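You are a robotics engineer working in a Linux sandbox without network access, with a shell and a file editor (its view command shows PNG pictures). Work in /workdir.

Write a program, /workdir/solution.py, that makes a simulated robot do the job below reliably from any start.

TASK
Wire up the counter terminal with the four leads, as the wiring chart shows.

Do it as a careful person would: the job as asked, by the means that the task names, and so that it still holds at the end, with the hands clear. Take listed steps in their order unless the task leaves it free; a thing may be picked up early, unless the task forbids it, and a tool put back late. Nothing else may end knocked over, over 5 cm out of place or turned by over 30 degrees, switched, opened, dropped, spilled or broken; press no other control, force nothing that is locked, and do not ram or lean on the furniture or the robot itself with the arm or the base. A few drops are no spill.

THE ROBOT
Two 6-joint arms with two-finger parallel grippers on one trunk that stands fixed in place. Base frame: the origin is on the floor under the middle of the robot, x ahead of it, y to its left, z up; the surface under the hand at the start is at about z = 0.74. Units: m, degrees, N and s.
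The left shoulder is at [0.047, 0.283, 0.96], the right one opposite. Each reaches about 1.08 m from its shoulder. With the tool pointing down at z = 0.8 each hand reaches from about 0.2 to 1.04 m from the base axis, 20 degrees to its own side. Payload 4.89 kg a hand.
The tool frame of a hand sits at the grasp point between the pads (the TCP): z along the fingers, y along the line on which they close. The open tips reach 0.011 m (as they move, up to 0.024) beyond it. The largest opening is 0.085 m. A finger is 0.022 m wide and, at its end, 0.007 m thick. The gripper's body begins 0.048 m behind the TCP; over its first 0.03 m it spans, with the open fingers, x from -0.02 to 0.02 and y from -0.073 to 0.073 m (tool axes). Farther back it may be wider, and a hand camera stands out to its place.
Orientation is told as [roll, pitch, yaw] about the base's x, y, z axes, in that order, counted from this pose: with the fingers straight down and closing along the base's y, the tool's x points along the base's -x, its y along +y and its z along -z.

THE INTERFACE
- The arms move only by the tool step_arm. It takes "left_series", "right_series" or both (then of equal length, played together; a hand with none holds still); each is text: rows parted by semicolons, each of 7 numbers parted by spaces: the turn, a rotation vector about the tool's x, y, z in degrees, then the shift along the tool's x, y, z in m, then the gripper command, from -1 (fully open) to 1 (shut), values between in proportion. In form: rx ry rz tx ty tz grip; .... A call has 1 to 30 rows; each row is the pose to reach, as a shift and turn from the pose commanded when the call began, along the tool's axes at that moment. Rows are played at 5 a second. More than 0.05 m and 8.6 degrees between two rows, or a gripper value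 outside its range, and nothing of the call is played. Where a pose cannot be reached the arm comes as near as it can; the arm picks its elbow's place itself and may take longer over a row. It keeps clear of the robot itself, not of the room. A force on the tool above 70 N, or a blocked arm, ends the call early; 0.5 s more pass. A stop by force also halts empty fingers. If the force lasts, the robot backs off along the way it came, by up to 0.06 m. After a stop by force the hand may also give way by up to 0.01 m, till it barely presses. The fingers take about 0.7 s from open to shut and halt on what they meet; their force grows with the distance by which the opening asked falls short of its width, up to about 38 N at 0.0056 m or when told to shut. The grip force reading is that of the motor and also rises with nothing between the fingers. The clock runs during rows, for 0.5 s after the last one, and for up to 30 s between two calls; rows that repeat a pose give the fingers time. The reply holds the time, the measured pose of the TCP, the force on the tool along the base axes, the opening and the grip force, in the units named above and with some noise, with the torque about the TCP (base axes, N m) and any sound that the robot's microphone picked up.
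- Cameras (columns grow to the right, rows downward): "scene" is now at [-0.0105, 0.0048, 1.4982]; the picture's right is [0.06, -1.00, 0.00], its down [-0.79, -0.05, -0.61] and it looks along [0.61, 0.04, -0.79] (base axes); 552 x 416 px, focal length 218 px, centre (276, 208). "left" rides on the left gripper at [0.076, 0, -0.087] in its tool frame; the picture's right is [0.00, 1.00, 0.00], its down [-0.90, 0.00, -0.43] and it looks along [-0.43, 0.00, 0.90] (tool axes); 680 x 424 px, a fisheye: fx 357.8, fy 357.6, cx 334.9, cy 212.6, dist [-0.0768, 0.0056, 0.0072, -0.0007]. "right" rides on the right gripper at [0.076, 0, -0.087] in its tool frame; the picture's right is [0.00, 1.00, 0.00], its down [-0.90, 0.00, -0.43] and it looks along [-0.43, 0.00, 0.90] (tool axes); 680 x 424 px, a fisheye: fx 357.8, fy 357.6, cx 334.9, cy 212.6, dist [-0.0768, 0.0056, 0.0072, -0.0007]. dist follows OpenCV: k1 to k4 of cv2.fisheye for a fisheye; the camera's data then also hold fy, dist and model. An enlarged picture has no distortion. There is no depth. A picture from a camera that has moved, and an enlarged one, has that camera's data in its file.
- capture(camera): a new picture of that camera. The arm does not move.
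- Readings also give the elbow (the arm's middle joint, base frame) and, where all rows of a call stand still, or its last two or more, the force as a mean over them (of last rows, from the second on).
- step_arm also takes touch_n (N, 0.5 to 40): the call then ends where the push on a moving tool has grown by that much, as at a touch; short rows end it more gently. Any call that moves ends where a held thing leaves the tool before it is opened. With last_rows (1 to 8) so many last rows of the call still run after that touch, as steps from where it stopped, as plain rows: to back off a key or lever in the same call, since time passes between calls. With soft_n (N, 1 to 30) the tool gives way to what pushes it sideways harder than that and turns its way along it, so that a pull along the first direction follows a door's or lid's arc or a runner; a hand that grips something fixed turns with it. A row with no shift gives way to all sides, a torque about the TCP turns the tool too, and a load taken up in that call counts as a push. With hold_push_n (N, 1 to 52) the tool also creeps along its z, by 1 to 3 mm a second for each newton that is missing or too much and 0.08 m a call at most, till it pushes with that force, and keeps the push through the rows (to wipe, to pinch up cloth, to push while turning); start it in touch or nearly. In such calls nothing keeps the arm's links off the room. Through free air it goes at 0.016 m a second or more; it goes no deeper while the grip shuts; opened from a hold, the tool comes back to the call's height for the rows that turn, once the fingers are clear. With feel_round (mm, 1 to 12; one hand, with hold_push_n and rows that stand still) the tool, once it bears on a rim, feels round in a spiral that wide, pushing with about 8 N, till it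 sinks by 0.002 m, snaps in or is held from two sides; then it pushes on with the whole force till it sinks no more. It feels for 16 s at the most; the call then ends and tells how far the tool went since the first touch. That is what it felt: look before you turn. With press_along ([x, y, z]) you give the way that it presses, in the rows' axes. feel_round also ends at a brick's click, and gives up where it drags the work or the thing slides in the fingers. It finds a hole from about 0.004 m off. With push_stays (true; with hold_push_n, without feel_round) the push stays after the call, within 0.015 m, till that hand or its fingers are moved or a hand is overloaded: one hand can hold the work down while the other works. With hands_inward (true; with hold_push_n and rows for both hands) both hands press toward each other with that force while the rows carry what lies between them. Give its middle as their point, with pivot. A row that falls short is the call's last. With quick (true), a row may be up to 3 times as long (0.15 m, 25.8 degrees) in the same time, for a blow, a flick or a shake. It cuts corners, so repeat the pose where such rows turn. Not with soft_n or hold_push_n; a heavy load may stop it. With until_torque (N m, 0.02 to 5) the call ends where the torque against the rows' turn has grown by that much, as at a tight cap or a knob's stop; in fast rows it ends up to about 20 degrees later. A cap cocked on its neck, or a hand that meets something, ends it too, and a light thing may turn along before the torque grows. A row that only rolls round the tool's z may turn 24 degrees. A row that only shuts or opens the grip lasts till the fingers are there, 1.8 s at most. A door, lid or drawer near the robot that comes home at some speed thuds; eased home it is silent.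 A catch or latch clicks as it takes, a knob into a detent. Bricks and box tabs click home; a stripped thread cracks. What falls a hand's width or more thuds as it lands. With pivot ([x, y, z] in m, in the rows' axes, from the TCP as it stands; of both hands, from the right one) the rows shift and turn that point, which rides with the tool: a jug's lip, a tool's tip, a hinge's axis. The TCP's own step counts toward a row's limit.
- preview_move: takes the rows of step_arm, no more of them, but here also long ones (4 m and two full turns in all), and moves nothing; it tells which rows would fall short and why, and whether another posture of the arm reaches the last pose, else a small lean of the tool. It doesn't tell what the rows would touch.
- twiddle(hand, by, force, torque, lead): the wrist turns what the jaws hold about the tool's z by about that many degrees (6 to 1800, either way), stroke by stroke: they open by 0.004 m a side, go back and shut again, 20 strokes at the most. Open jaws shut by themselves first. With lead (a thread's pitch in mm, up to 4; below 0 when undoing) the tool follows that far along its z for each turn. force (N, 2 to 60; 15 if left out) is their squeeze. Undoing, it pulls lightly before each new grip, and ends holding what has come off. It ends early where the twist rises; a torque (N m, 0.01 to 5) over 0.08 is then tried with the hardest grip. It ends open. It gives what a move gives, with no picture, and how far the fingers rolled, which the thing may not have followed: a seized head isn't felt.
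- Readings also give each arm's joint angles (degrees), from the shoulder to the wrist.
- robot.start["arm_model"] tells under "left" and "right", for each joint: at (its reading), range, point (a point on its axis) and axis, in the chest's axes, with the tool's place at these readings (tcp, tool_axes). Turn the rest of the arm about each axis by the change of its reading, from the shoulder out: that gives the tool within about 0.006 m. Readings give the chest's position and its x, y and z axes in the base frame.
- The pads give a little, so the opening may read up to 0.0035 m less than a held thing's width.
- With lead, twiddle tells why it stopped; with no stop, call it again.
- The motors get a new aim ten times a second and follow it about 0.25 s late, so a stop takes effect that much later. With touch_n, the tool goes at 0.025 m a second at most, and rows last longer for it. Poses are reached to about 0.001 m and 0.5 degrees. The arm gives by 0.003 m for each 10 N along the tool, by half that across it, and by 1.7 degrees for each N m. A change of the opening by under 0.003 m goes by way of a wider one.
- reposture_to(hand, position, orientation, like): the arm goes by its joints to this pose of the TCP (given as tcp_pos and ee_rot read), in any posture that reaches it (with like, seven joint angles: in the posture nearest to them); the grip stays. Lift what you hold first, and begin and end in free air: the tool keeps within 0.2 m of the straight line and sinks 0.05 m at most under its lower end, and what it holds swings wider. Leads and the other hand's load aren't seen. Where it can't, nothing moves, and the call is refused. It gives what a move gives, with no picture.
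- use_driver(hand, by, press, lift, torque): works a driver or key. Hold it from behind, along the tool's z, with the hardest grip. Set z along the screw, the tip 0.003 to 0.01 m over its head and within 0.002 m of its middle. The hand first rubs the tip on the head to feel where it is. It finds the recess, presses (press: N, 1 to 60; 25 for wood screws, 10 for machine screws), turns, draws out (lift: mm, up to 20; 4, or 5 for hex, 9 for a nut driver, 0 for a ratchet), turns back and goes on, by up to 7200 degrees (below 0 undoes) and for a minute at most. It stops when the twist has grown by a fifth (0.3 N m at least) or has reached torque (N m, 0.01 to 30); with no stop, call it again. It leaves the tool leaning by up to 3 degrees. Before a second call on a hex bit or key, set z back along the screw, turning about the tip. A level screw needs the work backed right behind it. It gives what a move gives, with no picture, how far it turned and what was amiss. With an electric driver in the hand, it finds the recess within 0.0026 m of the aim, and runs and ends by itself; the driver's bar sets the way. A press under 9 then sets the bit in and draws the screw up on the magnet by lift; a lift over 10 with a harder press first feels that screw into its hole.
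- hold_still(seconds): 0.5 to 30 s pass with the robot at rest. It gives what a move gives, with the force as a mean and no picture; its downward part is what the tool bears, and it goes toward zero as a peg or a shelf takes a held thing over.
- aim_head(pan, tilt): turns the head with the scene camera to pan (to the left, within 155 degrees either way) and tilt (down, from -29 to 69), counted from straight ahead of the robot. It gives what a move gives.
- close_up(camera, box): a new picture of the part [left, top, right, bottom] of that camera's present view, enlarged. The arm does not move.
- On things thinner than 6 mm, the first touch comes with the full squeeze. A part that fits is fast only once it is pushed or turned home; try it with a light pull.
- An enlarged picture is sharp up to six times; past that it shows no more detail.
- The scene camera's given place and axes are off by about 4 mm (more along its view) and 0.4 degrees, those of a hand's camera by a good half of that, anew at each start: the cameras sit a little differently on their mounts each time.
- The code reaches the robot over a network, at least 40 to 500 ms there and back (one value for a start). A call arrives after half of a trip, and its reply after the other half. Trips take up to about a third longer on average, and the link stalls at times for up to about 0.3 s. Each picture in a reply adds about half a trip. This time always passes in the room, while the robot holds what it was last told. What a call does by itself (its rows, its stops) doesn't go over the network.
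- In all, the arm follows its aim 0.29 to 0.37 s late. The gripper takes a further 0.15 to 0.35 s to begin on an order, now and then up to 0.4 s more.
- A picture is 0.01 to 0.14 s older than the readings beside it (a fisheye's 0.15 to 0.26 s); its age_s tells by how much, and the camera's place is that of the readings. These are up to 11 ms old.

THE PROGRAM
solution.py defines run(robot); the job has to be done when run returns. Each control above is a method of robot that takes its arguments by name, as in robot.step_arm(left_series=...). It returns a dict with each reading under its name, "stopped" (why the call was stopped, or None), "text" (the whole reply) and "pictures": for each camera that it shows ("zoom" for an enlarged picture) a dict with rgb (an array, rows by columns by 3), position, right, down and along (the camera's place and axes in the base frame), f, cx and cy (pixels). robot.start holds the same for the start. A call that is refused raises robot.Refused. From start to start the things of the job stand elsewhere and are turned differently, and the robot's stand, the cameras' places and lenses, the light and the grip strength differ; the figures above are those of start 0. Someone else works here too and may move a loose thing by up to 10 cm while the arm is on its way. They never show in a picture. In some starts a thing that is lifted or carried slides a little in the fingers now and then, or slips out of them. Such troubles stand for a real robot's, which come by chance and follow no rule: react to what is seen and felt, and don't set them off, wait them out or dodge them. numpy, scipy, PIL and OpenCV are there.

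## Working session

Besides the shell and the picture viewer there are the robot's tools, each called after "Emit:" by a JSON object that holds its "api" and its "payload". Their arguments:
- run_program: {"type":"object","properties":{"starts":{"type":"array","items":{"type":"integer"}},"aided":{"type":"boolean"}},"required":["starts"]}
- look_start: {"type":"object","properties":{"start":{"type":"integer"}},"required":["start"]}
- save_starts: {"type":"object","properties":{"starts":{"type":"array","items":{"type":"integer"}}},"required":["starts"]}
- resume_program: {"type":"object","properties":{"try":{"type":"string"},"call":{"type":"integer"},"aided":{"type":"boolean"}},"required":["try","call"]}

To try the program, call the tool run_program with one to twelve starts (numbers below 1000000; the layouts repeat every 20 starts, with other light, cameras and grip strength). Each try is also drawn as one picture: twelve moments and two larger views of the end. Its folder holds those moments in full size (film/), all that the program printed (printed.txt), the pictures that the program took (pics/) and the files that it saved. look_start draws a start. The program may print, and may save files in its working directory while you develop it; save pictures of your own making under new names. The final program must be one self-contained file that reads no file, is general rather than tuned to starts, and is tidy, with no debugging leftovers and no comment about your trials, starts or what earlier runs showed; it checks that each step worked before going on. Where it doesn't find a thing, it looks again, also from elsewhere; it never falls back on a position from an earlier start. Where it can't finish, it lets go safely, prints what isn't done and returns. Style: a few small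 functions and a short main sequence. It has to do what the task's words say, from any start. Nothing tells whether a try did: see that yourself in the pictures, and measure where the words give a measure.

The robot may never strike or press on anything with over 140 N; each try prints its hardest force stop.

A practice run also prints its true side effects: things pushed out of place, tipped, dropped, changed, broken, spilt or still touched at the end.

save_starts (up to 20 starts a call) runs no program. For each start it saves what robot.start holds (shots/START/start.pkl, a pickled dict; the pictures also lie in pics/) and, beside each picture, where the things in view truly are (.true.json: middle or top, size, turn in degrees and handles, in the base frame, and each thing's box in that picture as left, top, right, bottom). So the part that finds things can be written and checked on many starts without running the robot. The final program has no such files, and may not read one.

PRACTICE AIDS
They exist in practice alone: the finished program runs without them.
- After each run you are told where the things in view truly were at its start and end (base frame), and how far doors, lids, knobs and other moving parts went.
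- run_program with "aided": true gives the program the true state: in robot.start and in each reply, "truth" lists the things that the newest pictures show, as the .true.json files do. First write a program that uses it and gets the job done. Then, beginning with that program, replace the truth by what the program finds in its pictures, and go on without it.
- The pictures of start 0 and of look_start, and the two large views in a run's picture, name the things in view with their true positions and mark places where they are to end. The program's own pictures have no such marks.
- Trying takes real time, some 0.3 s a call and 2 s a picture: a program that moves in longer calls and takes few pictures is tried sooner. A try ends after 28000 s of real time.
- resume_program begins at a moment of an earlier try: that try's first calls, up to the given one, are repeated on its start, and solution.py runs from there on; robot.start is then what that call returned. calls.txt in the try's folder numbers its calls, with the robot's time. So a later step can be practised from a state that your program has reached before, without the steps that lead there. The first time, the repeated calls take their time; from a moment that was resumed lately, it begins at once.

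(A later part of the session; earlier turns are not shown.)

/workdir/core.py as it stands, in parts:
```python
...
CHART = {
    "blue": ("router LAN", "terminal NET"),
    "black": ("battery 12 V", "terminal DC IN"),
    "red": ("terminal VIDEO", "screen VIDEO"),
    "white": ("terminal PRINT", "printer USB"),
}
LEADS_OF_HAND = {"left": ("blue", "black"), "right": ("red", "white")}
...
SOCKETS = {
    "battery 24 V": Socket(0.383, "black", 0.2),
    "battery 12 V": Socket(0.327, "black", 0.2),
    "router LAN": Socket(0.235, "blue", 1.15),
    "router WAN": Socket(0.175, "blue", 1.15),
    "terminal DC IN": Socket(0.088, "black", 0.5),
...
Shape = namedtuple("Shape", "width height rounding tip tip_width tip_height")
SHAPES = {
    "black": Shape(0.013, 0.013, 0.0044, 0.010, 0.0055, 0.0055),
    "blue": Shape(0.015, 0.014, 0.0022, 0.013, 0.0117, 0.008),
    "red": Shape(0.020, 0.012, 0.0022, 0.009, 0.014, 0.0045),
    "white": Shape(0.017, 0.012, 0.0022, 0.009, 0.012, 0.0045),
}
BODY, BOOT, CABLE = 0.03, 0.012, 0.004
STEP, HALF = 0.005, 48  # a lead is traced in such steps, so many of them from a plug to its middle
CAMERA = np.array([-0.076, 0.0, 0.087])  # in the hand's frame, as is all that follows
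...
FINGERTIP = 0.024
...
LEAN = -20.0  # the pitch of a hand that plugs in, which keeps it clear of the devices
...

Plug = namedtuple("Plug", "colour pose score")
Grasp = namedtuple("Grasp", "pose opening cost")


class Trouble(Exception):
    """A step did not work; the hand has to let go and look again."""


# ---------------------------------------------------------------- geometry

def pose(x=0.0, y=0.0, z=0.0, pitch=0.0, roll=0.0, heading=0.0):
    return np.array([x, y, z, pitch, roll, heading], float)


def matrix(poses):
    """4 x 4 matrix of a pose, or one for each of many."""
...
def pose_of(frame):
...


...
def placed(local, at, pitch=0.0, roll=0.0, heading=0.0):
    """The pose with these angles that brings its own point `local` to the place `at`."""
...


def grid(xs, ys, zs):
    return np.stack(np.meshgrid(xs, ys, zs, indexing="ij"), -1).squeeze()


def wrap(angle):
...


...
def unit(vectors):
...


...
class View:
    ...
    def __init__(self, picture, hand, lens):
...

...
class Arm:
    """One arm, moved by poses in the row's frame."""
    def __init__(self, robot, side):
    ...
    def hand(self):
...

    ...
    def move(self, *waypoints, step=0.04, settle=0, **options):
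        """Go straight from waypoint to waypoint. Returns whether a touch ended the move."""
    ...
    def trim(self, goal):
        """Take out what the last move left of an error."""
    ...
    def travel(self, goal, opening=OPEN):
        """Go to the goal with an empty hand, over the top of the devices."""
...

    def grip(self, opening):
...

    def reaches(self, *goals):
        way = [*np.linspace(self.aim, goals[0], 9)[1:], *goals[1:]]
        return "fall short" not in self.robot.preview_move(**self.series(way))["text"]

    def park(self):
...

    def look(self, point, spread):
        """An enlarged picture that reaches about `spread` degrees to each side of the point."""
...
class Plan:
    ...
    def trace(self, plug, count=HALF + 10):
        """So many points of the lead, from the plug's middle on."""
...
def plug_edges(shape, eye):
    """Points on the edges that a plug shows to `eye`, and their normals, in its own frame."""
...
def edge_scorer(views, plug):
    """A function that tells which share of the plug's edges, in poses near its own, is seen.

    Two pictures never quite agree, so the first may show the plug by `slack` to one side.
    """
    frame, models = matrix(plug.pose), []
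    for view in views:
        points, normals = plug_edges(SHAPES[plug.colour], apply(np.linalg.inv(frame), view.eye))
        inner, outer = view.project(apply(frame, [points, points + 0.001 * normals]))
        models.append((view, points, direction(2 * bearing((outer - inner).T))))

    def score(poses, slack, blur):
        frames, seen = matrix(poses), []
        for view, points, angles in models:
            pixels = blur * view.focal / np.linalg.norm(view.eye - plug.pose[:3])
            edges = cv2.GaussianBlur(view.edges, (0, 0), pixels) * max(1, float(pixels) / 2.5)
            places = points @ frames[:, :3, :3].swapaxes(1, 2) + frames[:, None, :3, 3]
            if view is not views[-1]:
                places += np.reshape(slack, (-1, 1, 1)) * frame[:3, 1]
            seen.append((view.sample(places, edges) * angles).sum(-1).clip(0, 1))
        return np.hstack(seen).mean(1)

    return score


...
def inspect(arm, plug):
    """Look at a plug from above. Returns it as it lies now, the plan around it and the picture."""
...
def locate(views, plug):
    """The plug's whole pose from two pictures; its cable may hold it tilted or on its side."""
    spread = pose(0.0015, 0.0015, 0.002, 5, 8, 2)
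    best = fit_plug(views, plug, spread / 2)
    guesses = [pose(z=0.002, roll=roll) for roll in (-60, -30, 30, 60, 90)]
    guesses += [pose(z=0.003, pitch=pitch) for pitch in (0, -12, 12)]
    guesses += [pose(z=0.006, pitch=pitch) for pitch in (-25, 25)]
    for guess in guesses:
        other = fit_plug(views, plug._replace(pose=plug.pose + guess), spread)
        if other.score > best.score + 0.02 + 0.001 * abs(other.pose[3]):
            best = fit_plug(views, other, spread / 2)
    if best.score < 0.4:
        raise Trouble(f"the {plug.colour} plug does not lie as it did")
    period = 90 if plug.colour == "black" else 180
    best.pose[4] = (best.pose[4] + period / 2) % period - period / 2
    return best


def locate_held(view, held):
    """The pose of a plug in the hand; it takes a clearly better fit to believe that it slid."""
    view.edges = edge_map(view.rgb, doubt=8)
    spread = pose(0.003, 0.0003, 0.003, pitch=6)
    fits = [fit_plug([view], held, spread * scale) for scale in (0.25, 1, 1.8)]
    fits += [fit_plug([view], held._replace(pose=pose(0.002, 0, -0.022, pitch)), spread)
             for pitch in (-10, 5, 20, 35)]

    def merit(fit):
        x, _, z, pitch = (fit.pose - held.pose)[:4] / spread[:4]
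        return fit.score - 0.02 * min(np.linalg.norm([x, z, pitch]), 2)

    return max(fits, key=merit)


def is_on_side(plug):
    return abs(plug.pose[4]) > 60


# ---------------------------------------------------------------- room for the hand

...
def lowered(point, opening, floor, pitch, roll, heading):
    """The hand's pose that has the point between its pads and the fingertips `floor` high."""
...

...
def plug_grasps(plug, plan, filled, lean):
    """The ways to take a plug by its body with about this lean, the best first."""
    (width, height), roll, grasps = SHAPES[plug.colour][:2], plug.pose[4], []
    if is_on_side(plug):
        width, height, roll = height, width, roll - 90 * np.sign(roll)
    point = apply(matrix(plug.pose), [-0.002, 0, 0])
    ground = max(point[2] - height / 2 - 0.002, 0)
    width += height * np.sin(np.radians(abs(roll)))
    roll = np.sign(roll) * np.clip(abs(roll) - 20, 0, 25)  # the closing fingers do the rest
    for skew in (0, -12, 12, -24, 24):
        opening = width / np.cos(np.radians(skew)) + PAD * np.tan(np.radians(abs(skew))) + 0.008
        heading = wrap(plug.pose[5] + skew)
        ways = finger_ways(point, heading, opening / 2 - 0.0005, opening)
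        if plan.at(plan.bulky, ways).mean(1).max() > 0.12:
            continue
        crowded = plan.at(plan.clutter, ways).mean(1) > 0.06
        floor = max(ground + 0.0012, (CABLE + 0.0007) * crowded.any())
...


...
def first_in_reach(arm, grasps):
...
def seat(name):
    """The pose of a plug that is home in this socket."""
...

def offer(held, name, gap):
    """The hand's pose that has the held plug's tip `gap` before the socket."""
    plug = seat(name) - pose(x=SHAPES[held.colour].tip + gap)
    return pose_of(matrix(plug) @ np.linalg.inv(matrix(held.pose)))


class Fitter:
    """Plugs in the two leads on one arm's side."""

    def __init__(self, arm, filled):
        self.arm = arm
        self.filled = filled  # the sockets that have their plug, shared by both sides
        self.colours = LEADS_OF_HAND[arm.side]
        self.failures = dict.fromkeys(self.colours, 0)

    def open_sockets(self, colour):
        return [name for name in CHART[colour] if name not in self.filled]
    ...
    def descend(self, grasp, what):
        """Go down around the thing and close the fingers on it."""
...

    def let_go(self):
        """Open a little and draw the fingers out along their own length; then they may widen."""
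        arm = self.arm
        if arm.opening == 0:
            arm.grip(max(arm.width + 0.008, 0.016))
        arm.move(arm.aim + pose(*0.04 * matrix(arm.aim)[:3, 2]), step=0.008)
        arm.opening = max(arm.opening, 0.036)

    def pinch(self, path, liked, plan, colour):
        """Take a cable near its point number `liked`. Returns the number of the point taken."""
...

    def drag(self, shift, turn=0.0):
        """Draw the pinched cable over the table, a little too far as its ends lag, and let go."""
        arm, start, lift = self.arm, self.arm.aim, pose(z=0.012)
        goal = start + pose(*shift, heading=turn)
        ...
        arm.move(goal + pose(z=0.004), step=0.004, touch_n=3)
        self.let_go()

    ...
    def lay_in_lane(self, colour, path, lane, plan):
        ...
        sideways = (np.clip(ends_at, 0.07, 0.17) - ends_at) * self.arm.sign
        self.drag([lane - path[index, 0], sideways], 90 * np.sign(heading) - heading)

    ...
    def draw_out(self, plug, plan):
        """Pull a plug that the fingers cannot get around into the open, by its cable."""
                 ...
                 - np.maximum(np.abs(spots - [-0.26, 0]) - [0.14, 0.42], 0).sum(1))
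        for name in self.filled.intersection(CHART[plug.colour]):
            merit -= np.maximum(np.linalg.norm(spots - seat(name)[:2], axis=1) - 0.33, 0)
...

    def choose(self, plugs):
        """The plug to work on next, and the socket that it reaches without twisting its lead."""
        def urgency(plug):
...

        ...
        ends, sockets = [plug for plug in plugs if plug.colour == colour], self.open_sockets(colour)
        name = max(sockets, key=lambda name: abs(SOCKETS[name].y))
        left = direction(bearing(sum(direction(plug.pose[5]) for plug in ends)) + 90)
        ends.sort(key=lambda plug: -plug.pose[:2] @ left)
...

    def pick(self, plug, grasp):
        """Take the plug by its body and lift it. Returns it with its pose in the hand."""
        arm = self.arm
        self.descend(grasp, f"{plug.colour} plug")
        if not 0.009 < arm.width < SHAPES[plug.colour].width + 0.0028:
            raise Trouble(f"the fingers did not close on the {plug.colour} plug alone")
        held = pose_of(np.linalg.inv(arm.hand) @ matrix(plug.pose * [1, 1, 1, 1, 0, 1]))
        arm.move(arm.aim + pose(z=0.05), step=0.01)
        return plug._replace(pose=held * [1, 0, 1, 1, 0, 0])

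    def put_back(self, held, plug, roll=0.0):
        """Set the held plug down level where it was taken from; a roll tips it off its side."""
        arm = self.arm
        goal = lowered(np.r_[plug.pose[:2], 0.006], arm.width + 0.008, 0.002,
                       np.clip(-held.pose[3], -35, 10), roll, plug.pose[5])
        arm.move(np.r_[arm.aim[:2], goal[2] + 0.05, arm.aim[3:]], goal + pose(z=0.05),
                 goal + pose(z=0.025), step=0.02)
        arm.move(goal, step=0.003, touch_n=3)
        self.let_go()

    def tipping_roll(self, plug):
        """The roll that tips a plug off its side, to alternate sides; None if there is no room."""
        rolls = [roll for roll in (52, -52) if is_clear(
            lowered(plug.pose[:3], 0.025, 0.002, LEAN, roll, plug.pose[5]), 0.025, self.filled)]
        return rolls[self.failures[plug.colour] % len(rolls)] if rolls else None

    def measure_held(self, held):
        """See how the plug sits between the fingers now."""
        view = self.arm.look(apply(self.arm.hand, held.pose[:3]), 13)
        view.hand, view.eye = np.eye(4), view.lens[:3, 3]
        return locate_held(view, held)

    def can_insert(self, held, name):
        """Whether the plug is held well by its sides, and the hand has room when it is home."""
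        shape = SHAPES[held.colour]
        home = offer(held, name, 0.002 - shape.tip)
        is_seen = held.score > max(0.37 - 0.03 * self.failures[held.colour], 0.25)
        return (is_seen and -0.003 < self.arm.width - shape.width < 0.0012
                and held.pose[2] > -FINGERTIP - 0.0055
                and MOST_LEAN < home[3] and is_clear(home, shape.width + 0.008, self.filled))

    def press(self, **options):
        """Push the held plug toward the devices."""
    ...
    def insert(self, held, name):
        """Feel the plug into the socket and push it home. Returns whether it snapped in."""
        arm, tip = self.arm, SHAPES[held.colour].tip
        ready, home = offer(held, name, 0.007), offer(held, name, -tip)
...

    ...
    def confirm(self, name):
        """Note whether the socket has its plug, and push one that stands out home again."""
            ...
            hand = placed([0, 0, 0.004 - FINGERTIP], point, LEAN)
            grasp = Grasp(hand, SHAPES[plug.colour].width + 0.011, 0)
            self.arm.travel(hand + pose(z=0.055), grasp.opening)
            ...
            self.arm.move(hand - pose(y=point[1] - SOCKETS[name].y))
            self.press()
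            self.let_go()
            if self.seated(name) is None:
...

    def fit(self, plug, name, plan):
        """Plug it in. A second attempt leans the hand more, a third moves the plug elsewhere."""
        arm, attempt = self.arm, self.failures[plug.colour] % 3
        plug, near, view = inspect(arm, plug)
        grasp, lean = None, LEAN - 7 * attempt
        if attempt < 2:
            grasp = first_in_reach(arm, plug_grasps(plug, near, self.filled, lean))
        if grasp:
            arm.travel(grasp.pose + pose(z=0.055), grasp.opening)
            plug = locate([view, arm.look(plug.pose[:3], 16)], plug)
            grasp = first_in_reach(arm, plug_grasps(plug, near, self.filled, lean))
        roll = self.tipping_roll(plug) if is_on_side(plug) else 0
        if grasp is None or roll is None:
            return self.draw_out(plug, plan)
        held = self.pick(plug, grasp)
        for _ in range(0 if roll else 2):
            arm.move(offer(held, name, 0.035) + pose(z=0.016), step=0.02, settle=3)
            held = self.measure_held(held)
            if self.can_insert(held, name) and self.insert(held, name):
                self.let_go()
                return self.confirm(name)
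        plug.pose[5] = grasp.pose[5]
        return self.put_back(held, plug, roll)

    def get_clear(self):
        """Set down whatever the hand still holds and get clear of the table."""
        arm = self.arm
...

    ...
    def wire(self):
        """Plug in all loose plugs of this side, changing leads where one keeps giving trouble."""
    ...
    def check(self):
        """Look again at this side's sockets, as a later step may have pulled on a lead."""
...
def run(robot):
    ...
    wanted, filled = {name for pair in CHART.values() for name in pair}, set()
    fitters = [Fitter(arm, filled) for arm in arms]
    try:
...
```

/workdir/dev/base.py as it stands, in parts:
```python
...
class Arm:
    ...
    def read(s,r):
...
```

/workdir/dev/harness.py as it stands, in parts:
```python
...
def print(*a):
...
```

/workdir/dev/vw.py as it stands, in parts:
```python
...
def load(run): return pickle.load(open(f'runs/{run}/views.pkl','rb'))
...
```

View /workdir/v/a.png

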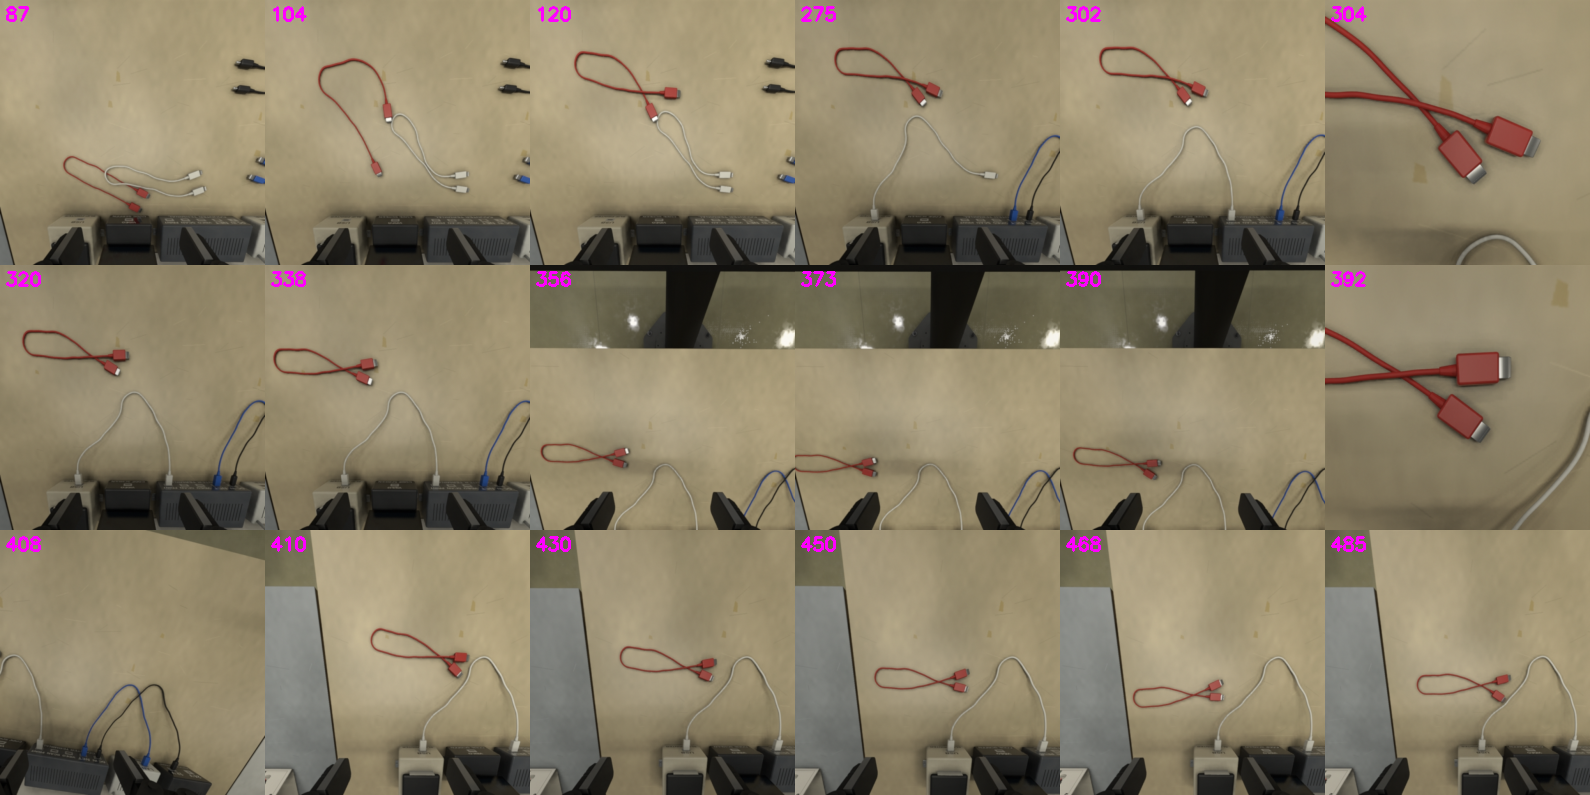

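```bash
cd /workdir && cat build.py; cat dev/harness.py; awk '$4=="close_up"{n++; print n, $1, $2}' runs/019_start58214/calls.txt | sed -n '50,56p'; awk '$4=="close_up"{n++; print n, $1, $2}' runs/019_start222615/calls.txt | sed -n '42,46p'
```

```text
open('solution.py','w').write(open('core.py').read()+open('dev/harness.py').read())


# ======================================================= debug harness (not part of the program)
import pickle as _pk, time as _time, traceback as _tb
np.set_printoptions(precision=1, suppress=True, linewidth=200)
_LOG = open('log.txt', 'w'); _V = []; _S = {'t': 0, 'n': 0, 'truth': [], 'frame': np.eye(4), 'tag': ''}
def _f(p):
    p = np.array(p, float); p[:3] *= 1000
    return '[' + ' '.join('%.1f' % v for v in p) + ']'
def _log(*a):
    _LOG.write('%4d %5.0f ' % (_S['n'], _S['t']) + ' '.join(str(x) for x in a) + '\n'); _LOG.flush()
_print = print
def print(*a):
    _log('!!', *a)
class _Spy:
    def __init__(s, r): s._r = r; s.start = r.start; s.Refused = r.Refused
    def __getattr__(s, k):
        def call(**kw):
            r = getattr(s._r, k)(**kw); _S['n'] += 1; _S['t'] = r.get('time_s', _S['t'])
            if k in ('close_up', 'capture'): _S['truth'] = r.get('truth') or []
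            if k == 'step_arm':
                ex = [l[:90] for l in r['text'].split('\n') if not l.startswith(('left', 'right', 'chest', 'head', 'time'))]
                side = 'left' if 'left_series' in kw else 'right'
                F = r[side + '_contact_force']
                if ex or np.linalg.norm(F) > 4:
                    _log('   .', [e.replace('the force on the tool changed by as much as was asked', 'touch').split(';')[0] for e in ex], F, _f(apply(_S['frame'], r[side + '_tcp_pos'])), r[side + '_width'])
            if k == 'preview_move' and 'fall short' in r['text']: _log('   preview', r['text'][:150])
            return r
        return call
def _true(colour):
    out = []
    for t in _S['truth']:
        if colour in t['name'] and 'plug' in t['name']:
            M = matrix(pose(*t['centre'], pitch=90 - t['tilt'], heading=t['yaw'] + 90)) @ matrix(pose(x=0.027 - t['size'][2] / 2))
            out.append((_S['frame'] @ M, t['foot_top_z'][1] - t['foot_top_z'][0]))
    return out
def _wrap(owner, name, after=None, before=None):
    fn = getattr(owner, name) if owner else globals()[name]
    def w(*a, **k):
        old = _S['tag']
        if name not in ('look', 'fit_plug'): _S['tag'] = name
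        if before: before(*a, **k)
        try: r = fn(*a, **k)
        finally: _S['tag'] = old
        if after: after(r, *a, **k)
        return r
    if owner: setattr(owner, name, w)
    else: globals()[name] = w
def _look(v, arm, *a):
    v.id = len(_V); _S['arm'] = arm
    _V.append(dict(tag=_S['tag'], call=_S['n'], png=cv2.imencode('.png', v.rgb)[1], f=v.focal, c=v.centre, hand=v.hand, lens=v.lens, truth=_S['truth'], frame=_S['frame'], width=arm.width, side=arm.side, fits=[]))
def _survey(r, arms):
    _S['frame'] = arms[0].frame
    _log('row', _f(pose_of(np.linalg.inv(arms[0].frame))), [_f(np.r_[apply(a.mount, CAMERA) - CAMERA, pose_of(a.mount)[3:] * 10]) for a in arms])
def _note(tag, r, plug, views):
    T = _true(plug.colour); s = ''; tp = None
    if tag == 'measure_held': T = [(np.linalg.inv(_S['arm'].hand) @ M, h) for M, h in T]
    if T:
        M, h = min(T, key=lambda t: np.linalg.norm(t[0][:3, 3] - r.pose[:3])); tp = pose_of(M); e = r.pose - tp; e[3:] = wrap(e[3:])
        s = 'err ' + _f(e) + ' h%.0f' % (h * 1000)
        if tag == 'measure_held': s += ' prior ' + _f((plug.pose - tp)[:4])
    _V[-1]['fits'].append(dict(views=views, plug=tuple(plug), out=tuple(r), true=tp))
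    _log('  fit', tag, views, plug.colour, _f(r.pose), 'moved', _f((r.pose - plug.pose)[:4]), 'sc %.2f' % r.score, s)
def _fit(r, views, plug, spread):
    if _S['tag'] in ('inspect', 'seated'): _note(_S['tag'], r, plug, [v.id for v in views])
_wrap(Arm, 'look', _look); _wrap(None, 'survey', _survey); _wrap(None, 'fit_plug', _fit); _wrap(None, 'inspect')
_wrap(None, 'locate', lambda r, views, plug: _note('locate', r, plug, [v.id for v in views]))
_wrap(Fitter, 'measure_held', lambda r, s, held: _note('measure_held', r, held, [len(_V) - 1]))
_wrap(None, 'first_in_reach', lambda r, arm, g: _log('  grasp', len(g), r and (_f(r.pose), round(float(r.opening), 3), round(float(r.cost), 1))))
_wrap(Fitter, 'search', lambda r, *a: _log('search', len(_V) - 1, [(p.colour[:3], _f(p.pose[[0, 1, 2, 5]]), round(float(p.score), 2)) for p in r[0]]))
_wrap(Fitter, 'choose', lambda r, *a: _log('CHOOSE', r[0].colour, _f(r[0].pose), r[1], a[0].failures))
_wrap(Fitter, 'next_to_lay_out', lambda r, *a: r and (_V[-1].update(path=r[1]), _log('LANE', r[0], r[2])))
_wrap(Fitter, 'insert', lambda r, s, held, name: _log('  insert', name, r, _f(s.arm.error(offer(held, name, -SHAPES[held.colour].tip)))))
_wrap(Fitter, 'seated', lambda r, s, name: _log('  home', name, r is not None))
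_wrap(Arm, 'grip', lambda r, s, o: o == 0 and _log('  shut', s.width, _f(pose_of(s.hand))))
_wrap(Fitter, 'drag', lambda r, s, *a: _log('  dragged', a))
_wrap(Fitter, 'press', before=lambda s, **k: k or _log('  REPRESS'))
for _n in ('draw_out', 'put_back'):
    _wrap(Fitter, _n, before=lambda *a, _n=_n, **k: _log('  ' + _n.upper()))
_run = run
def run(robot):
    spy = _Spy(robot); t = _time.time(); c = _time.process_time()
    try: _run(spy)
    except Exception: _log(_tb.format_exc()); _print('CRASH', _tb.format_exc()[-400:])
    spy.capture(camera='scene')
    ok = sum(any(np.linalg.norm(M[:3, 3] - seat(n)[:3]) < 0.003 for M, h in _true(col)) for col in CHART for n in CHART[col])
    _log('RESULT', ok if _S['truth'] else '?', 'real %.0f cpu %.0f' % (_time.time() - t, _time.process_time() - c))
    _pk.dump(_V, open('views.pkl', 'wb'))
50 298 651.0
51 302 657.0
52 310 673.7
53 320 699.5
54 322 703.3
55 324 707.8
56 329 717.3
42 212 499.9
43 220 519.4
44 230 540.9
45 232 544.8
46 234 549.6
```

```bash
cd /workdir && cat > dev/patch6.py <<'E'
s=open('dev/core_v5.py').read()
def rep(a,b,n=1):
    global s
    assert s.count(a)==n,(a,s.count(a))
    s=s.replace(a,b)
def cut(a,b,new=''):
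    global s
    i=s.index(a); j=s.index(b,i); s=s[:i]+new+s[j:]
rep('''Plug = namedtuple("Plug", "colour pose score")
Grasp = namedtuple("Grasp", "pose opening cost")
''','''Grasp = namedtuple("Grasp", "pose opening cost")


class Plug(namedtuple("Plug", "colour pose score on_side", defaults=[False])):
    """A plug as it was seen. The roll of one that is on its side is counted from there."""

    @property
    def shape(self):
        width, height, rounding, tip, tip_width, tip_height = shape = SHAPES[self.colour]
        return Shape(height, width, rounding, tip, tip_height, tip_width) if self.on_side else shape
''')
rep('plug_edges(SHAPES[plug.colour], apply','plug_edges(plug.shape, apply')
cut('    period = 90 if','\n\ndef locate_held','''    roll = wrap(2 * best.pose[4]) / 2
    best.pose[4] = roll - 90 * np.sign(roll) * (abs(roll) > 40)
    return best._replace(on_side=abs(roll) > 40 and plug.shape.width != plug.shape.height)
''')
cut('def is_on_side','# ---------------------------------------------------------------- room')
cut('    (width, height), roll, grasps =','    point = apply','''    (width, height), roll, grasps = plug.shape[:2], plug.pose[4], []
''')
rep('pose(x=SHAPES[held.colour].tip + gap)','pose(x=held.shape.tip + gap)')
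# let_go goes to the arm
cut('    def let_go(self):','    def pinch')
rep('''    def reaches(self''','''    def let_go(self):
        """Open a little and draw the fingers out along their own length; then they may widen."""
        if self.opening == 0:
            self.grip(max(self.width + 0.008, 0.016))
        self.move(withdrawn(self.aim, 0.04), step=0.008)
        self.opening = max(self.opening, 0.036)

    def reaches(self''')
rep('''def grid(xs''','''def withdrawn(hand, distance):
    return hand + pose(*distance * matrix(hand)[:3, 2])


def grid(xs''')
rep('''            self.press()
            self.let_go()''','''            self.press()
            self.arm.let_go()''')
s=s.replace('self.let_go()','arm.let_go()')
rep('''    def __init__(self, arm, filled):
        self.arm = arm
''','''    def __init__(self, arm, helper, filled):
        self.arm, self.helper = arm, helper
''')
rep('''        self.failures = dict.fromkeys(self.colours, 0)
''','''        self.failures = dict.fromkeys(self.colours, 0)
        self.attempts = 0  # on a plug where it lies now
''')
rep('fitters = [Fitter(arm, filled) for arm in arms]','fitters = [Fitter(arm, helper, filled) for arm, helper in (arms, arms[::-1])]')
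rep('''    def drag(self, shift, turn=0.0):''','''    def drag(self, shift, height, turn=0.0):''')
rep('self.arm.aim, pose(z=0.012)','self.arm.aim, pose(z=height)')
rep('sideways], 90 *','sideways], 0.012, 90 *')
cut('        for name in self.filled.intersection(CHART','\n    def choose','''        path, anchors = plan.trace(plug), self.filled.intersection(CHART[plug.colour])
        if anchors:  # the lead reaches only so far
            merit -= np.maximum(np.linalg.norm(spots - seat(*anchors)[:2], axis=1) - 0.33, 0)
        else:  # its other end stays behind only if the bend between them is opened
            merit += 0.3 * np.clip(shifts @ unit(path[HALF - 10] - path[-1]), 0, 0.08)
        self.attempts = 0
        self.pinch(path, 9, plan, plug.colour)
        self.drag(shifts[merit.argmax()], 0.03)
''')
rep('''        name = max(sockets, key=lambda name: abs(SOCKETS[name].y))
''','''        name = sockets[::self.arm.sign][self.failures[colour] % len(ends)]
''')
cut('    def pick(self','    def measure_held','''    def pick(self, plug, grasp):
        """Take the plug by its body and lift it. Returns it with its pose in the hand."""
        arm, (width, height) = self.arm, SHAPES[plug.colour][:2]
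        self.descend(grasp, f"{plug.colour} plug")
        if not 0.009 < arm.width < width + 0.0028:
            raise Trouble(f"the fingers did not close on the {plug.colour} plug alone")
        if height < width - 0.003:
            plug = plug._replace(on_side=arm.width < width - 0.003)
        held = pose_of(np.linalg.inv(arm.hand) @ matrix(plug.pose * [1, 1, 1, 1, 0, 1]))
        arm.move(arm.aim + pose(z=0.05), step=0.01)
        return plug._replace(pose=held * [1, 0, 1, 1, 0, 0])

    def put_back(self, held, place, heading):
        """Set the held plug down level."""
        arm = self.arm
        goal = lowered(np.r_[place[:2], 0.006], arm.width + 0.008, 0.002,
                       np.clip(-held.pose[3], -35, 10), 0, heading)
        arm.move(np.r_[arm.aim[:2], goal[2] + 0.05, arm.aim[3:]], goal + pose(z=0.05),
                 goal + pose(z=0.025), step=0.02)
        arm.move(goal, step=0.003, touch_n=3)
        arm.let_go()

    def hold_by_tip(self, held):
        """Have the other hand take the held plug by its metal tip."""
        helper = self.helper
        in_helper = pose(z=-FINGERTIP - BODY / 2 - 0.001, pitch=-90, heading=180)
        goal = pose_of(self.arm.hand @ matrix(held.pose) @ np.linalg.inv(matrix(in_helper)))
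        helper.travel(withdrawn(goal, 0.08), 0.02)
        helper.move(withdrawn(goal, 0.025), step=0.01, settle=1)
        helper.trim(withdrawn(goal, 0.025))
        helper.move(goal, step=0.002, touch_n=3)
        helper.grip(0.0)
        if helper.width < 0.001:
            raise Trouble(f"the {helper.side} hand missed the {held.colour} plug")

    def turn_flat(self, held):
        """Get the fingers round a plug that was taken on its side, as the other hand holds it."""
        arm, middle = self.arm, np.mean([SOCKETS[name].y for name in CHART[held.colour]])
        meeting = matrix(pose(-0.17, middle, 0.14, pitch=-22, heading=-105 * arm.sign))
        plugs = meeting @ matrix([pose(roll=roll * arm.sign) for roll in range(-45, 46, 15)])
        arm.move(holding(held, plugs[0]), step=0.02, settle=3)
        held = self.measure_held(held)
        arm.move(holding(held, plugs[0]), settle=1)
        arm.trim(holding(held, plugs[0]))
        try:
            self.hold_by_tip(held)
            arm.grip(0.032)
            arm.move(*[holding(held, plug) for plug in plugs[1:]], settle=2)
            arm.grip(0.0)
        finally:
            self.helper.let_go()
            self.helper.park()
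        return held._replace(on_side=False)

''')
cut('def offer(held','\n\nclass Fitter','''def holding(held, frame):
    """The hand's pose that brings the held plug into this frame."""
    return pose_of(frame @ np.linalg.inv(matrix(held.pose)))


def offer(held, name, gap):
    """The hand's pose that has the held plug's tip `gap` before the socket."""
    return holding(held, matrix(seat(name) - pose(x=held.shape.tip + gap)))
''')
rep('''        shape = SHAPES[held.colour]
''','''        shape = held.shape
''')
rep('self.arm, SHAPES[held.colour].tip','self.arm, held.shape.tip')
rep('Grasp(hand, SHAPES[plug.colour].width + 0.011, 0)','Grasp(hand, plug.shape.width + 0.011, 0)')
cut('    def fit(self','    def get_clear','''    def fit(self, plug, name, plan):
        """Plug it in. A second attempt leans the hand more, a third moves the plug elsewhere."""
        arm, grasp, lean = self.arm, None, LEAN - 7 * self.attempts
        plug, near, view = inspect(arm, plug)
        if self.attempts < 2:
            grasp = first_in_reach(arm, plug_grasps(plug, near, self.filled, lean))
        if grasp:
            self.attempts += 1
            arm.travel(grasp.pose + pose(z=0.055), grasp.opening)
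            plug = locate([view, arm.look(plug.pose[:3], 16)], plug)
            grasp = first_in_reach(arm, plug_grasps(plug, near, self.filled, lean))
        if grasp is None:
            return self.draw_out(plug, plan)
        held = self.pick(plug, grasp)
        if held.on_side:
            held = self.turn_flat(held)
        for _ in range(2):
            arm.move(offer(held, name, 0.035) + pose(z=0.016), step=0.02, settle=3)
            held = self.measure_held(held)
            if self.can_insert(held, name) and self.insert(held, name):
                self.attempts = 0
                arm.let_go()
                return self.confirm(name)
        return self.put_back(held, plug.pose, grasp.pose[5])

''')
open('core.py','w').write(s)
E
cmp dev/core_v5.py solution.py && python3 dev/patch6.py && python3 -c "import core" && awk 'length>100' core.py; 
python3 - <<'E'
h=open('/workdir/dev/harness.py').read()
h=h.replace("for _n in ('draw_out', 'put_back'):","for _n in ('draw_out', 'put_back', 'turn_flat', 'hold_by_tip'):")
h=h.replace("'sc %.2f' % r.score, s)","'sc %.2f' % r.score, 'SIDE' * bool(r.on_side), s)")
open('/workdir/dev/harness.py','w').write(h)
E
python3 build.py; cat dev/lg.sh; cat dev/sm.py | head -30
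```

```text
#!/bin/bash
# lg.sh run from to
awk -v a=$2 -v b=$3 '$1>=a && $1<=b' runs/$1/log.txt | sed -E "s/moved \[[^]]*\] //; s/the (left|right) tool went since the first touch/went/; s/stopped in row ([0-9]+) \((left|right) hand\)/stop\1/; s/it sank and bears again, or is held from two sides/sank/; s/\.0([] ])/\1/g; s/ +/ /g; s/'//g" | cut -c1-${4:-170}
import sys,re,glob
for d in sorted(glob.glob(f'runs/{sys.argv[1]}*'),key=lambda d:(d[:8],int(d.split('start')[1]))):
    try: L=open(d+'/log.txt').read().split('\n')
    except: print(d,'no log');continue
    o=[]
    for l in L:
        n=l[:4].strip();b=l[11:].strip()
        if b.startswith('CHOOSE'): o.append('|'+b.split()[1][:3]+n)
        elif b.startswith('!!'): o.append('!'+re.sub(r'Trying again: |something lies |the |fingers did |close on |there is |to take |stopped in ','',b[3:])[:45])
        elif b.startswith('LANE'): o.append('L'+b.split()[1][:3]+n)
        elif 'pop' in b: o.append('POP'+n)
        elif b in('DRAW_OUT','PUT_BACK','REPRESS'): o.append(b[:4])
        elif b.startswith('insert') and 'False' in b: o.append('MISS')
        elif b.startswith('home') and 'False' in b: o.append('NOTHOME'+n)
        elif b.startswith('RESULT'): o.append('\n   => '+b+' t'+l[5:10].strip())
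        elif 'Error' in l: o.append(l)
    print(d[5:],' '.join(o))
```

Emit:
{"api": "run_program", "payload": {"starts": [58214,222615], "aided": true}}

```text
start 58214: the program ran to its end; ended at 885 s after 401 calls; force stops 0; side effects: none; picture: runs/020_start58214/film.png
truly, at the start (base frame, m): black power lead middle [0.425, 0.225, 0.742]; black power plug middle [0.475, 0.091, 0.746], turned -150.0 degrees; black power plug middle [0.516, 0.115, 0.746], turned -150.0 degrees; blue network lead middle [0.688, 0.215, 0.742]; blue network plug middle [0.622, 0.107, 0.747], turned 146.0 degrees; blue network plug middle [0.662, 0.08, 0.747], turned 146.0 degrees; red video lead middle [0.603, -0.143, 0.743]; red video plug middle [0.651, -0.019, 0.746], turned -31.0 degrees; red video plug middle [0.692, -0.044, 0.746], turned -31.0 degrees; white printer lead middle [0.534, -0.204, 0.743]; white printer plug middle [0.443, -0.087, 0.746], turned 28.0 degrees; white printer plug middle [0.486, -0.064, 0.746], turned 28.0 degrees
truly, at the end (base frame, m): black power lead middle [0.586, 0.207, 0.761]; black power plug middle [0.713, 0.088, 0.781], turned -89.0 degrees; black power plug middle [0.713, 0.327, 0.781], turned -90.0 degrees; blue network lead middle [0.593, 0.129, 0.76]; blue network plug middle [0.715, 0.044, 0.781], turned -90.0 degrees; blue network plug middle [0.715, 0.235, 0.78], turned -90.0 degrees; red video lead middle [0.595, -0.116, 0.758]; red video plug middle [0.713, -0.001, 0.781], turned -87.0 degrees; red video plug middle [0.713, -0.2, 0.78], turned -90.0 degrees; white printer lead middle [0.611, -0.208, 0.765]; white printer plug middle [0.713, -0.088, 0.782], turned -89.0 degrees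; white printer plug middle [0.713, -0.334, 0.781], turned -93.0 degrees

start 222615: the program ran to its end; ended at 783 s after 340 calls; force stops 0; side effects: none; picture: runs/020_start222615/film.png
truly, at the start (base frame, m): black power lead middle [0.587, 0.261, 0.742]; black power plug middle [0.601, 0.119, 0.746], turned -165.0 degrees; black power plug middle [0.648, 0.132, 0.746], turned -165.0 degrees; blue network lead middle [0.741, 0.391, 0.742]; blue network plug middle [0.676, 0.273, 0.747], turned 162.0 degrees; blue network plug middle [0.722, 0.258, 0.747], turned 162.0 degrees; red video lead middle [0.722, -0.191, 0.742]; red video plug middle [0.761, -0.064, 0.746], turned -28.0 degrees; red video plug middle [0.803, -0.086, 0.746], turned -28.0 degrees; white printer lead middle [0.729, -0.054, 0.743]; white printer plug middle [0.711, 0.077, 0.746], turned 21.0 degrees; white printer plug middle [0.756, 0.095, 0.746], turned 21.0 degrees
truly, at the end (base frame, m): black power lead middle [0.686, 0.308, 0.761]; black power plug middle [0.813, 0.188, 0.781], turned -90.0 degrees; black power plug middle [0.813, 0.427, 0.781], turned -90.0 degrees; blue network lead middle [0.692, 0.24, 0.76]; blue network plug middle [0.815, 0.144, 0.781], turned -90.0 degrees; blue network plug middle [0.815, 0.335, 0.781], turned -90.0 degrees; red video lead middle [0.709, -0.001, 0.765]; red video plug middle [0.813, -0.099, 0.781], turned -91.0 degrees; red video plug middle [0.813, 0.1, 0.781], turned -90.0 degrees; white printer lead middle [0.686, -0.09, 0.759]; white printer plug middle [0.813, 0.012, 0.781], turned -89.0 degrees; white printer plug middle [0.813, -0.234, 0.781], turned -91.0 degrees; camera head middle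 [0.545, -0.735, 0.764], turned -90.0 degrees
```

```bash
cd /workdir && sed -i "s/'PUT_BACK','REPRESS')/'PUT_BACK','REPRESS','TURN_FLAT')/" dev/sm.py && python3 dev/sm.py 020
```

```text
020_start58214 Lbla32 Lbla46 Lblu62 Lblu77 Lwhi94 Lwhi109 Lwhi124 Lwhi140 |blu159 |blu187 |bla214 |bla241 |red271 |red298 |whi325 |whi353 
   => RESULT 8 real 665 cpu 64 t884
020_start222615 Lbla33 Lbla49 Lred68 Lred83 |blu100 |blu127 |bla156 |bla184 |whi211 |whi238 |red264 |red291 
   => RESULT 8 real 576 cpu 57 t782
```

```bash
cd /workdir && cat > dev/mkresume.py <<'E'
# usage: mkresume.py LOGGED_RUN side [extra.py]  -> solution.py that skips survey and lay-out
import sys,re,json
d='runs/'+sys.argv[1]
l=[x for x in open(d+'/log.txt') if ' row [' in x][0]
v=[[float(t) for t in m.split()] for m in re.findall(r'\[([-\d. ]+)\]',l)]
cams={s:{k:json.load(open(f'{d}/pics/000_{s}.json'))[k] for k in ('f','cx','cy')} for s in ('left','right')}
extra=open(sys.argv[3]).read() if len(sys.argv)>3 else ''
code=f'''

def run(robot):
    v = [np.array(p) * [.001, .001, .001, 1, 1, 1] for p in {v}]
    robot.start = dict(robot.start); robot.start["pictures"] = {{s: dict(c, rgb=np.zeros((424, 680, 3))) for s, c in {cams}.items()}}
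    r = robot.hold_still(seconds=0.5); robot.start.update({{k: x for k, x in r.items() if k != "pictures"}})
    arms = [Arm(robot, side) for side in LEADS_OF_HAND]
    for arm, m in zip(arms, v[1:]):
        arm.frame = np.linalg.inv(matrix(v[0])); arm.mount = matrix(placed(CAMERA, CAMERA + m[:3], *m[3:] / 10)); arm.aim = pose_of(arm.hand)
    _S["frame"] = arms[0].frame
    filled = set()
    fitters = [Fitter(arm, helper, filled) for arm, helper in (arms, arms[::-1])]
    for f in fitters[::{1 if sys.argv[2]=='left' else -1}]:
        f.check(); f.arm.park()
    for f in fitters:
        f.wire(); f.arm.park()
'''
open('solution.py','w').write(open('core.py').read()+code+extra+open('dev/harness.py').read())
E
python3 dev/mkresume.py 020_start58214 right; awk '$4=="close_up"{n++; printf "%d:%d ", n, $1}' runs/019_start58214/calls.txt | cut -d' ' -f58-63; awk '$4=="close_up"{n++; printf "%d:%d ", n, $1}' runs/019_start222615/calls.txt | cut -d' ' -f49-54
```

```text
58:350 59:352 60:354 61:359 62:373 63:375
49:255 50:257 51:259 52:274 53:276 54:291
```

Emit:
{"api": "resume_program", "payload": {"try": "019_start58214", "call": 350, "aided": true}}

```text
start 58214: the program ran to its end; ended at 1042 s after 121 calls; force stops 0; side effects: none; picture: runs/021_start58214/film.png
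truly, at the start (base frame, m): black power lead middle [0.425, 0.225, 0.742]; black power plug middle [0.475, 0.091, 0.746], turned -150.0 degrees; black power plug middle [0.516, 0.115, 0.746], turned -150.0 degrees; blue network lead middle [0.688, 0.215, 0.742]; blue network plug middle [0.622, 0.107, 0.747], turned 146.0 degrees; blue network plug middle [0.662, 0.08, 0.747], turned 146.0 degrees; red video lead middle [0.603, -0.143, 0.743]; red video plug middle [0.651, -0.019, 0.746], turned -31.0 degrees; red video plug middle [0.692, -0.044, 0.746], turned -31.0 degrees; white printer lead middle [0.534, -0.204, 0.743]; white printer plug middle [0.443, -0.087, 0.746], turned 28.0 degrees; white printer plug middle [0.486, -0.064, 0.746], turned 28.0 degrees
truly, at the end (base frame, m): black power lead middle [0.586, 0.208, 0.761]; black power plug middle [0.713, 0.088, 0.781], turned -90.0 degrees; black power plug middle [0.713, 0.327, 0.781], turned -90.0 degrees; blue network lead middle [0.593, 0.129, 0.76]; blue network plug middle [0.715, 0.044, 0.78], turned -90.0 degrees; blue network plug middle [0.715, 0.235, 0.78], turned -90.0 degrees; red video lead middle [0.595, -0.101, 0.76]; red video plug middle [0.713, -0.001, 0.781], turned -88.0 degrees; red video plug middle [0.713, -0.2, 0.78], turned -90.0 degrees; white printer lead middle [0.625, -0.206, 0.765]; white printer plug middle [0.713, -0.088, 0.781], turned -90.0 degrees; white printer plug middle [0.713, -0.334, 0.781], turned -93.0 degrees
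```

```bash
cd /workdir && ls runs | tail -2; R=$(ls runs | tail -1); dev/lg.sh $R 18 200 200 | head -60
```

```text
020_start58214
021_start58214
 18 804 fit seated [7] black [-14.6 88.3 40.3 -0.2 0 -0.1] sc 0.77 err [1.7 0.8 -0.6 -3.2 0 -0.2] h16
 18 804 home terminal DC IN True
 22 815 search 8 [(whi, [-335 -110 6 150], 0.8)]
 22 815 CHOOSE white [-335 -110 6 0 0 150] terminal PRINT {red: 0, white: 0}
 24 820 fit inspect [9] white [-330.6 -113.8 5.4 0 0 151.1] sc 0.63 err [-1.9 -1 -2.6 0 0 27] h17
 25 820 grasp 15 ([-321.9 -118.6 27.1 -20 0 151.1], 0.025, -1.0)
 29 829 fit locate [9, 10] white [-330 -111.9 8.5 -3.5 -2.5 150.8] sc 0.87 SIDE err [-1.3 1 0.5 -3.5 -2.5 26.7] h17
 30 829 grasp 15 ([-321.1 -116.8 27.3 -23.5 0 150.8], 0.021, -1.0)
 35 843 . [stop13: touch] [0.6, -0.6, 0.9] [-320.3 -118 26.4] 0.0203
 36 845 shut 0.0118 [-320.3 -118 26.6 -23.5 0.2 151]
 37 847 TURN_FLAT
 39 851 fit measure_held [11] white [4.2 0.8 -22.9 18.6 0 0] sc 0.43 SIDE err [2.2 0.7 -2.6 1.8 53 -0.7] h36 prior [1.3 -0.1 -0.8 3.1]
 43 858 HOLD_BY_TIP
 51 876 shut 0.0043 [-179.7 -174.5 153.8 -61.1 -40.8 -55.3]
 55 887 . [stop2: the held thing left the tool] [0.4, -0.6, 0.4] [-177.5 -229.9 149] 0.0175
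 55 887 shut 0.0175 [-177.5 -229.9 149 -48 -41.1 84.5]
 62 904 fit measure_held [12] white [-3.3 0.7 -16.9 18.2 0 0] sc 0.43 err [-1.9 0.4 3.5 2.5 -0.4 0] h14 prior [5.6 0.5 -2.5 2.9]
 64 907 fit measure_held [13] white [-2.8 0.6 -17.4 17 0 0] sc 0.47 err [-1.4 1 2.6 1.7 -0.2 -0.1] h14 prior [-1.9 1 3.1 2.9]
 64 907 PUT_BACK
 73 931 search 14 [(whi, [-327 -117 6 150], 0.78)]
 73 931 CHOOSE white [-327 -117 6 0 0 150] terminal PRINT {red: 0, white: 1}
 75 936 fit inspect [15] white [-322.2 -119.9 5.2 0 0 148.4] sc 0.63 err [-1.2 -0.8 -2.8 0 0 10.3] h17
 76 936 grasp 15 ([-311 -126.8 27.2 -27 0 148.4], 0.025, -0.4)
 80 945 fit locate [15, 16] white [-321.3 -117.9 8.9 -3.4 -2.4 147.9] sc 0.88 SIDE err [-0.3 1.1 0.9 -3.4 -2.4 9.8] h17
 81 945 grasp 15 ([-310.4 -124.7 27.2 -30.4 0 147.9], 0.021, -1.0)
 86 959 shut 0.0119 [-309.7 -124.9 26.6 -30.4 -0.1 147.7]
 87 961 TURN_FLAT
 89 965 fit measure_held [17] white [1 0.5 -18.9 31.9 0 0] sc 0.45 SIDE err [-1.7 0.9 2.7 5 52.7 -9.4] h37 prior [0 0.3 -0.5 0.1]
 93 972 HOLD_BY_TIP
 99 988 shut 0.0045 [-181.5 -173.7 155.3 -60.3 -40.8 -54.7]
 103 998 . [] [-4.6, -1.2, -0.2] [-177.9 -227.5 147] 0.0169
 103 998 shut 0.0169 [-177.9 -227.5 147 -61.1 -40.8 84.8]
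 110 1016 fit measure_held [18] white [2.7 0.7 -20.2 30 0 0] sc 0.46 err [-0.2 1.1 1.1 -1.1 -0.3 -0.1] h14 prior [-1.9 0.9 2.3 0.8]
 113 1024 . [stop11: touch] [0.7, 0.5, 0.3] [-35.9 -89.4 57.3] 0.0174
 114 1028 . [went: [0.0069, 0.0009, 0.0012], heard: snap, stop6: sank] [-1.5, 0.3, 1.4] [-27.2 -87.9 58.6] 0.0174
 114 1028 insert terminal PRINT True [0.2 0.7 2.5 2.4 -1 -0.9]
 119 1036 fit seated [19] white [-15.7 -87.8 40.2 0.4 0 -0.1] sc 0.72 err [-0.2 0.7 -0.8 -1.6 0 -0.2] h14
 119 1036 home terminal PRINT True
 121 1042 RESULT 8 real 251 cpu 15
```

```bash
cd /workdir && ls runs/021_start58214/film && python3 mont.py v/a.png 4 0.6 runs/021_start58214/film/0[3-9]* runs/021_start58214/film/10*
```

```text
00_0s.png
01_47s.png
02_87s.png
03_128s.png
04_184s.png
05_256s.png
06_356s.png
07_494s.png
08_692s.png
09_809s.png
10_951s.png
11_1042s.png
```

View /workdir/v/a.png

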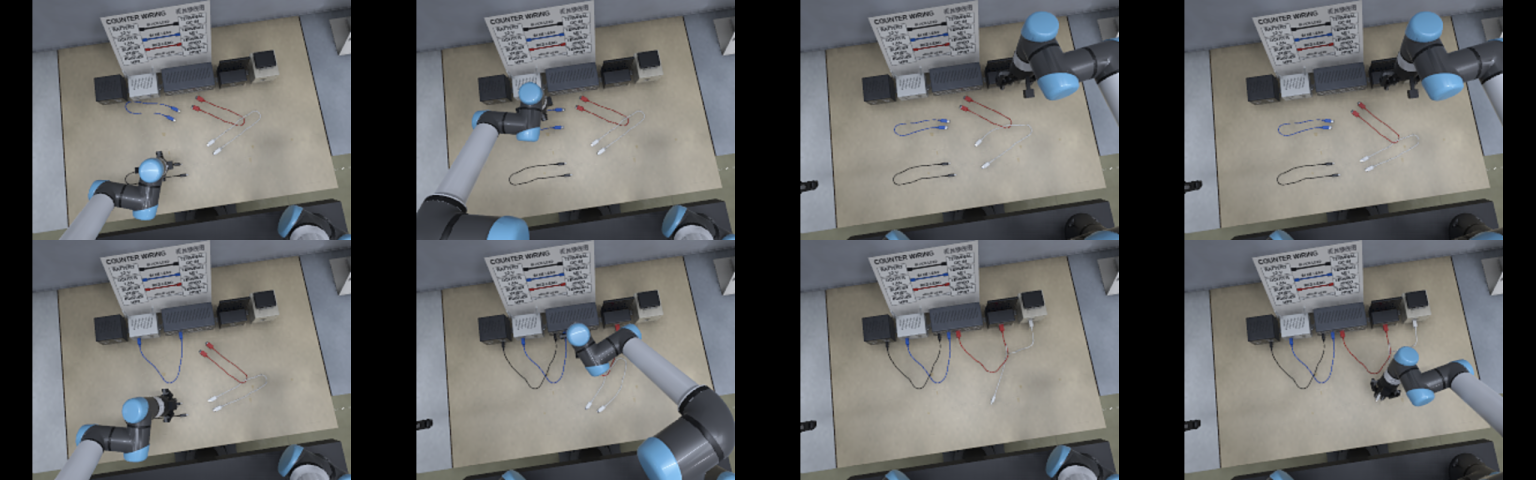

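```bash
cd /workdir && python3 - <<'E'
s=open('core.py').read()
a='''            arm.grip(0.032)
            arm.move(*[holding(held, plug) for plug in plugs[1:]], settle=2)
'''
b='''            arm.grip(0.032)
            held = Plug(held.colour, pose(0.004, 0, -0.0195, pitch=-LEAN), held.score)
            arm.move(*[holding(held, plug) for plug in plugs], settle=2)
'''
assert a in s
s=s.replace(a,b).replace("        return held._replace(on_side=False)\n","        return held\n")
open('core.py','w').write(s)
E
python3 - <<'E'
import pickle,glob
s=pickle.load(open(glob.glob('/workdir/shots/*/start.pkl')[0],'rb'))
print(str(s['arm_model']['left'])[:1500])
E
```

```text
{'at': [-3.46, 10.14, 0.0, 92.64, 102.79, 89.98, -3.43], 'range': [[-170.0, 170.0], [-95.0, 112.0], [0.0, 0.0], [2.0, 164.0], [-66.0, 273.0], [-170.0, 170.0], [-175.0, 175.0]], 'point': [[0.06, 0.42, 0.0], [0.0683, 0.2823, 0.0], [0.0683, 0.2823, 0.0], [0.1351, 0.4175, 0.4184], [0.5167, 0.4406, 0.3316], [0.5244, 0.3138, 0.3316], [0.6242, 0.3198, 0.2317]], 'axis': [[0.0, 0.0, -1.0], [-0.0604, 0.9982, 0.0], [0.0, 0.0, 0.0], [-0.0604, 0.9982, 0.0], [0.0604, -0.9982, 0.0], [0.9982, 0.0604, 0.0002], [-0.0002, 0.0003, 1.0]], 'slides': [False, False, False, False, False, False, False], 'tcp': [0.6243, 0.3198, 0.0896], 'tool_axes': [[-1.0, -0.0006, -0.0002], [-0.0006, 1.0, -0.0003], [0.0002, -0.0003, -1.0]]}
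```

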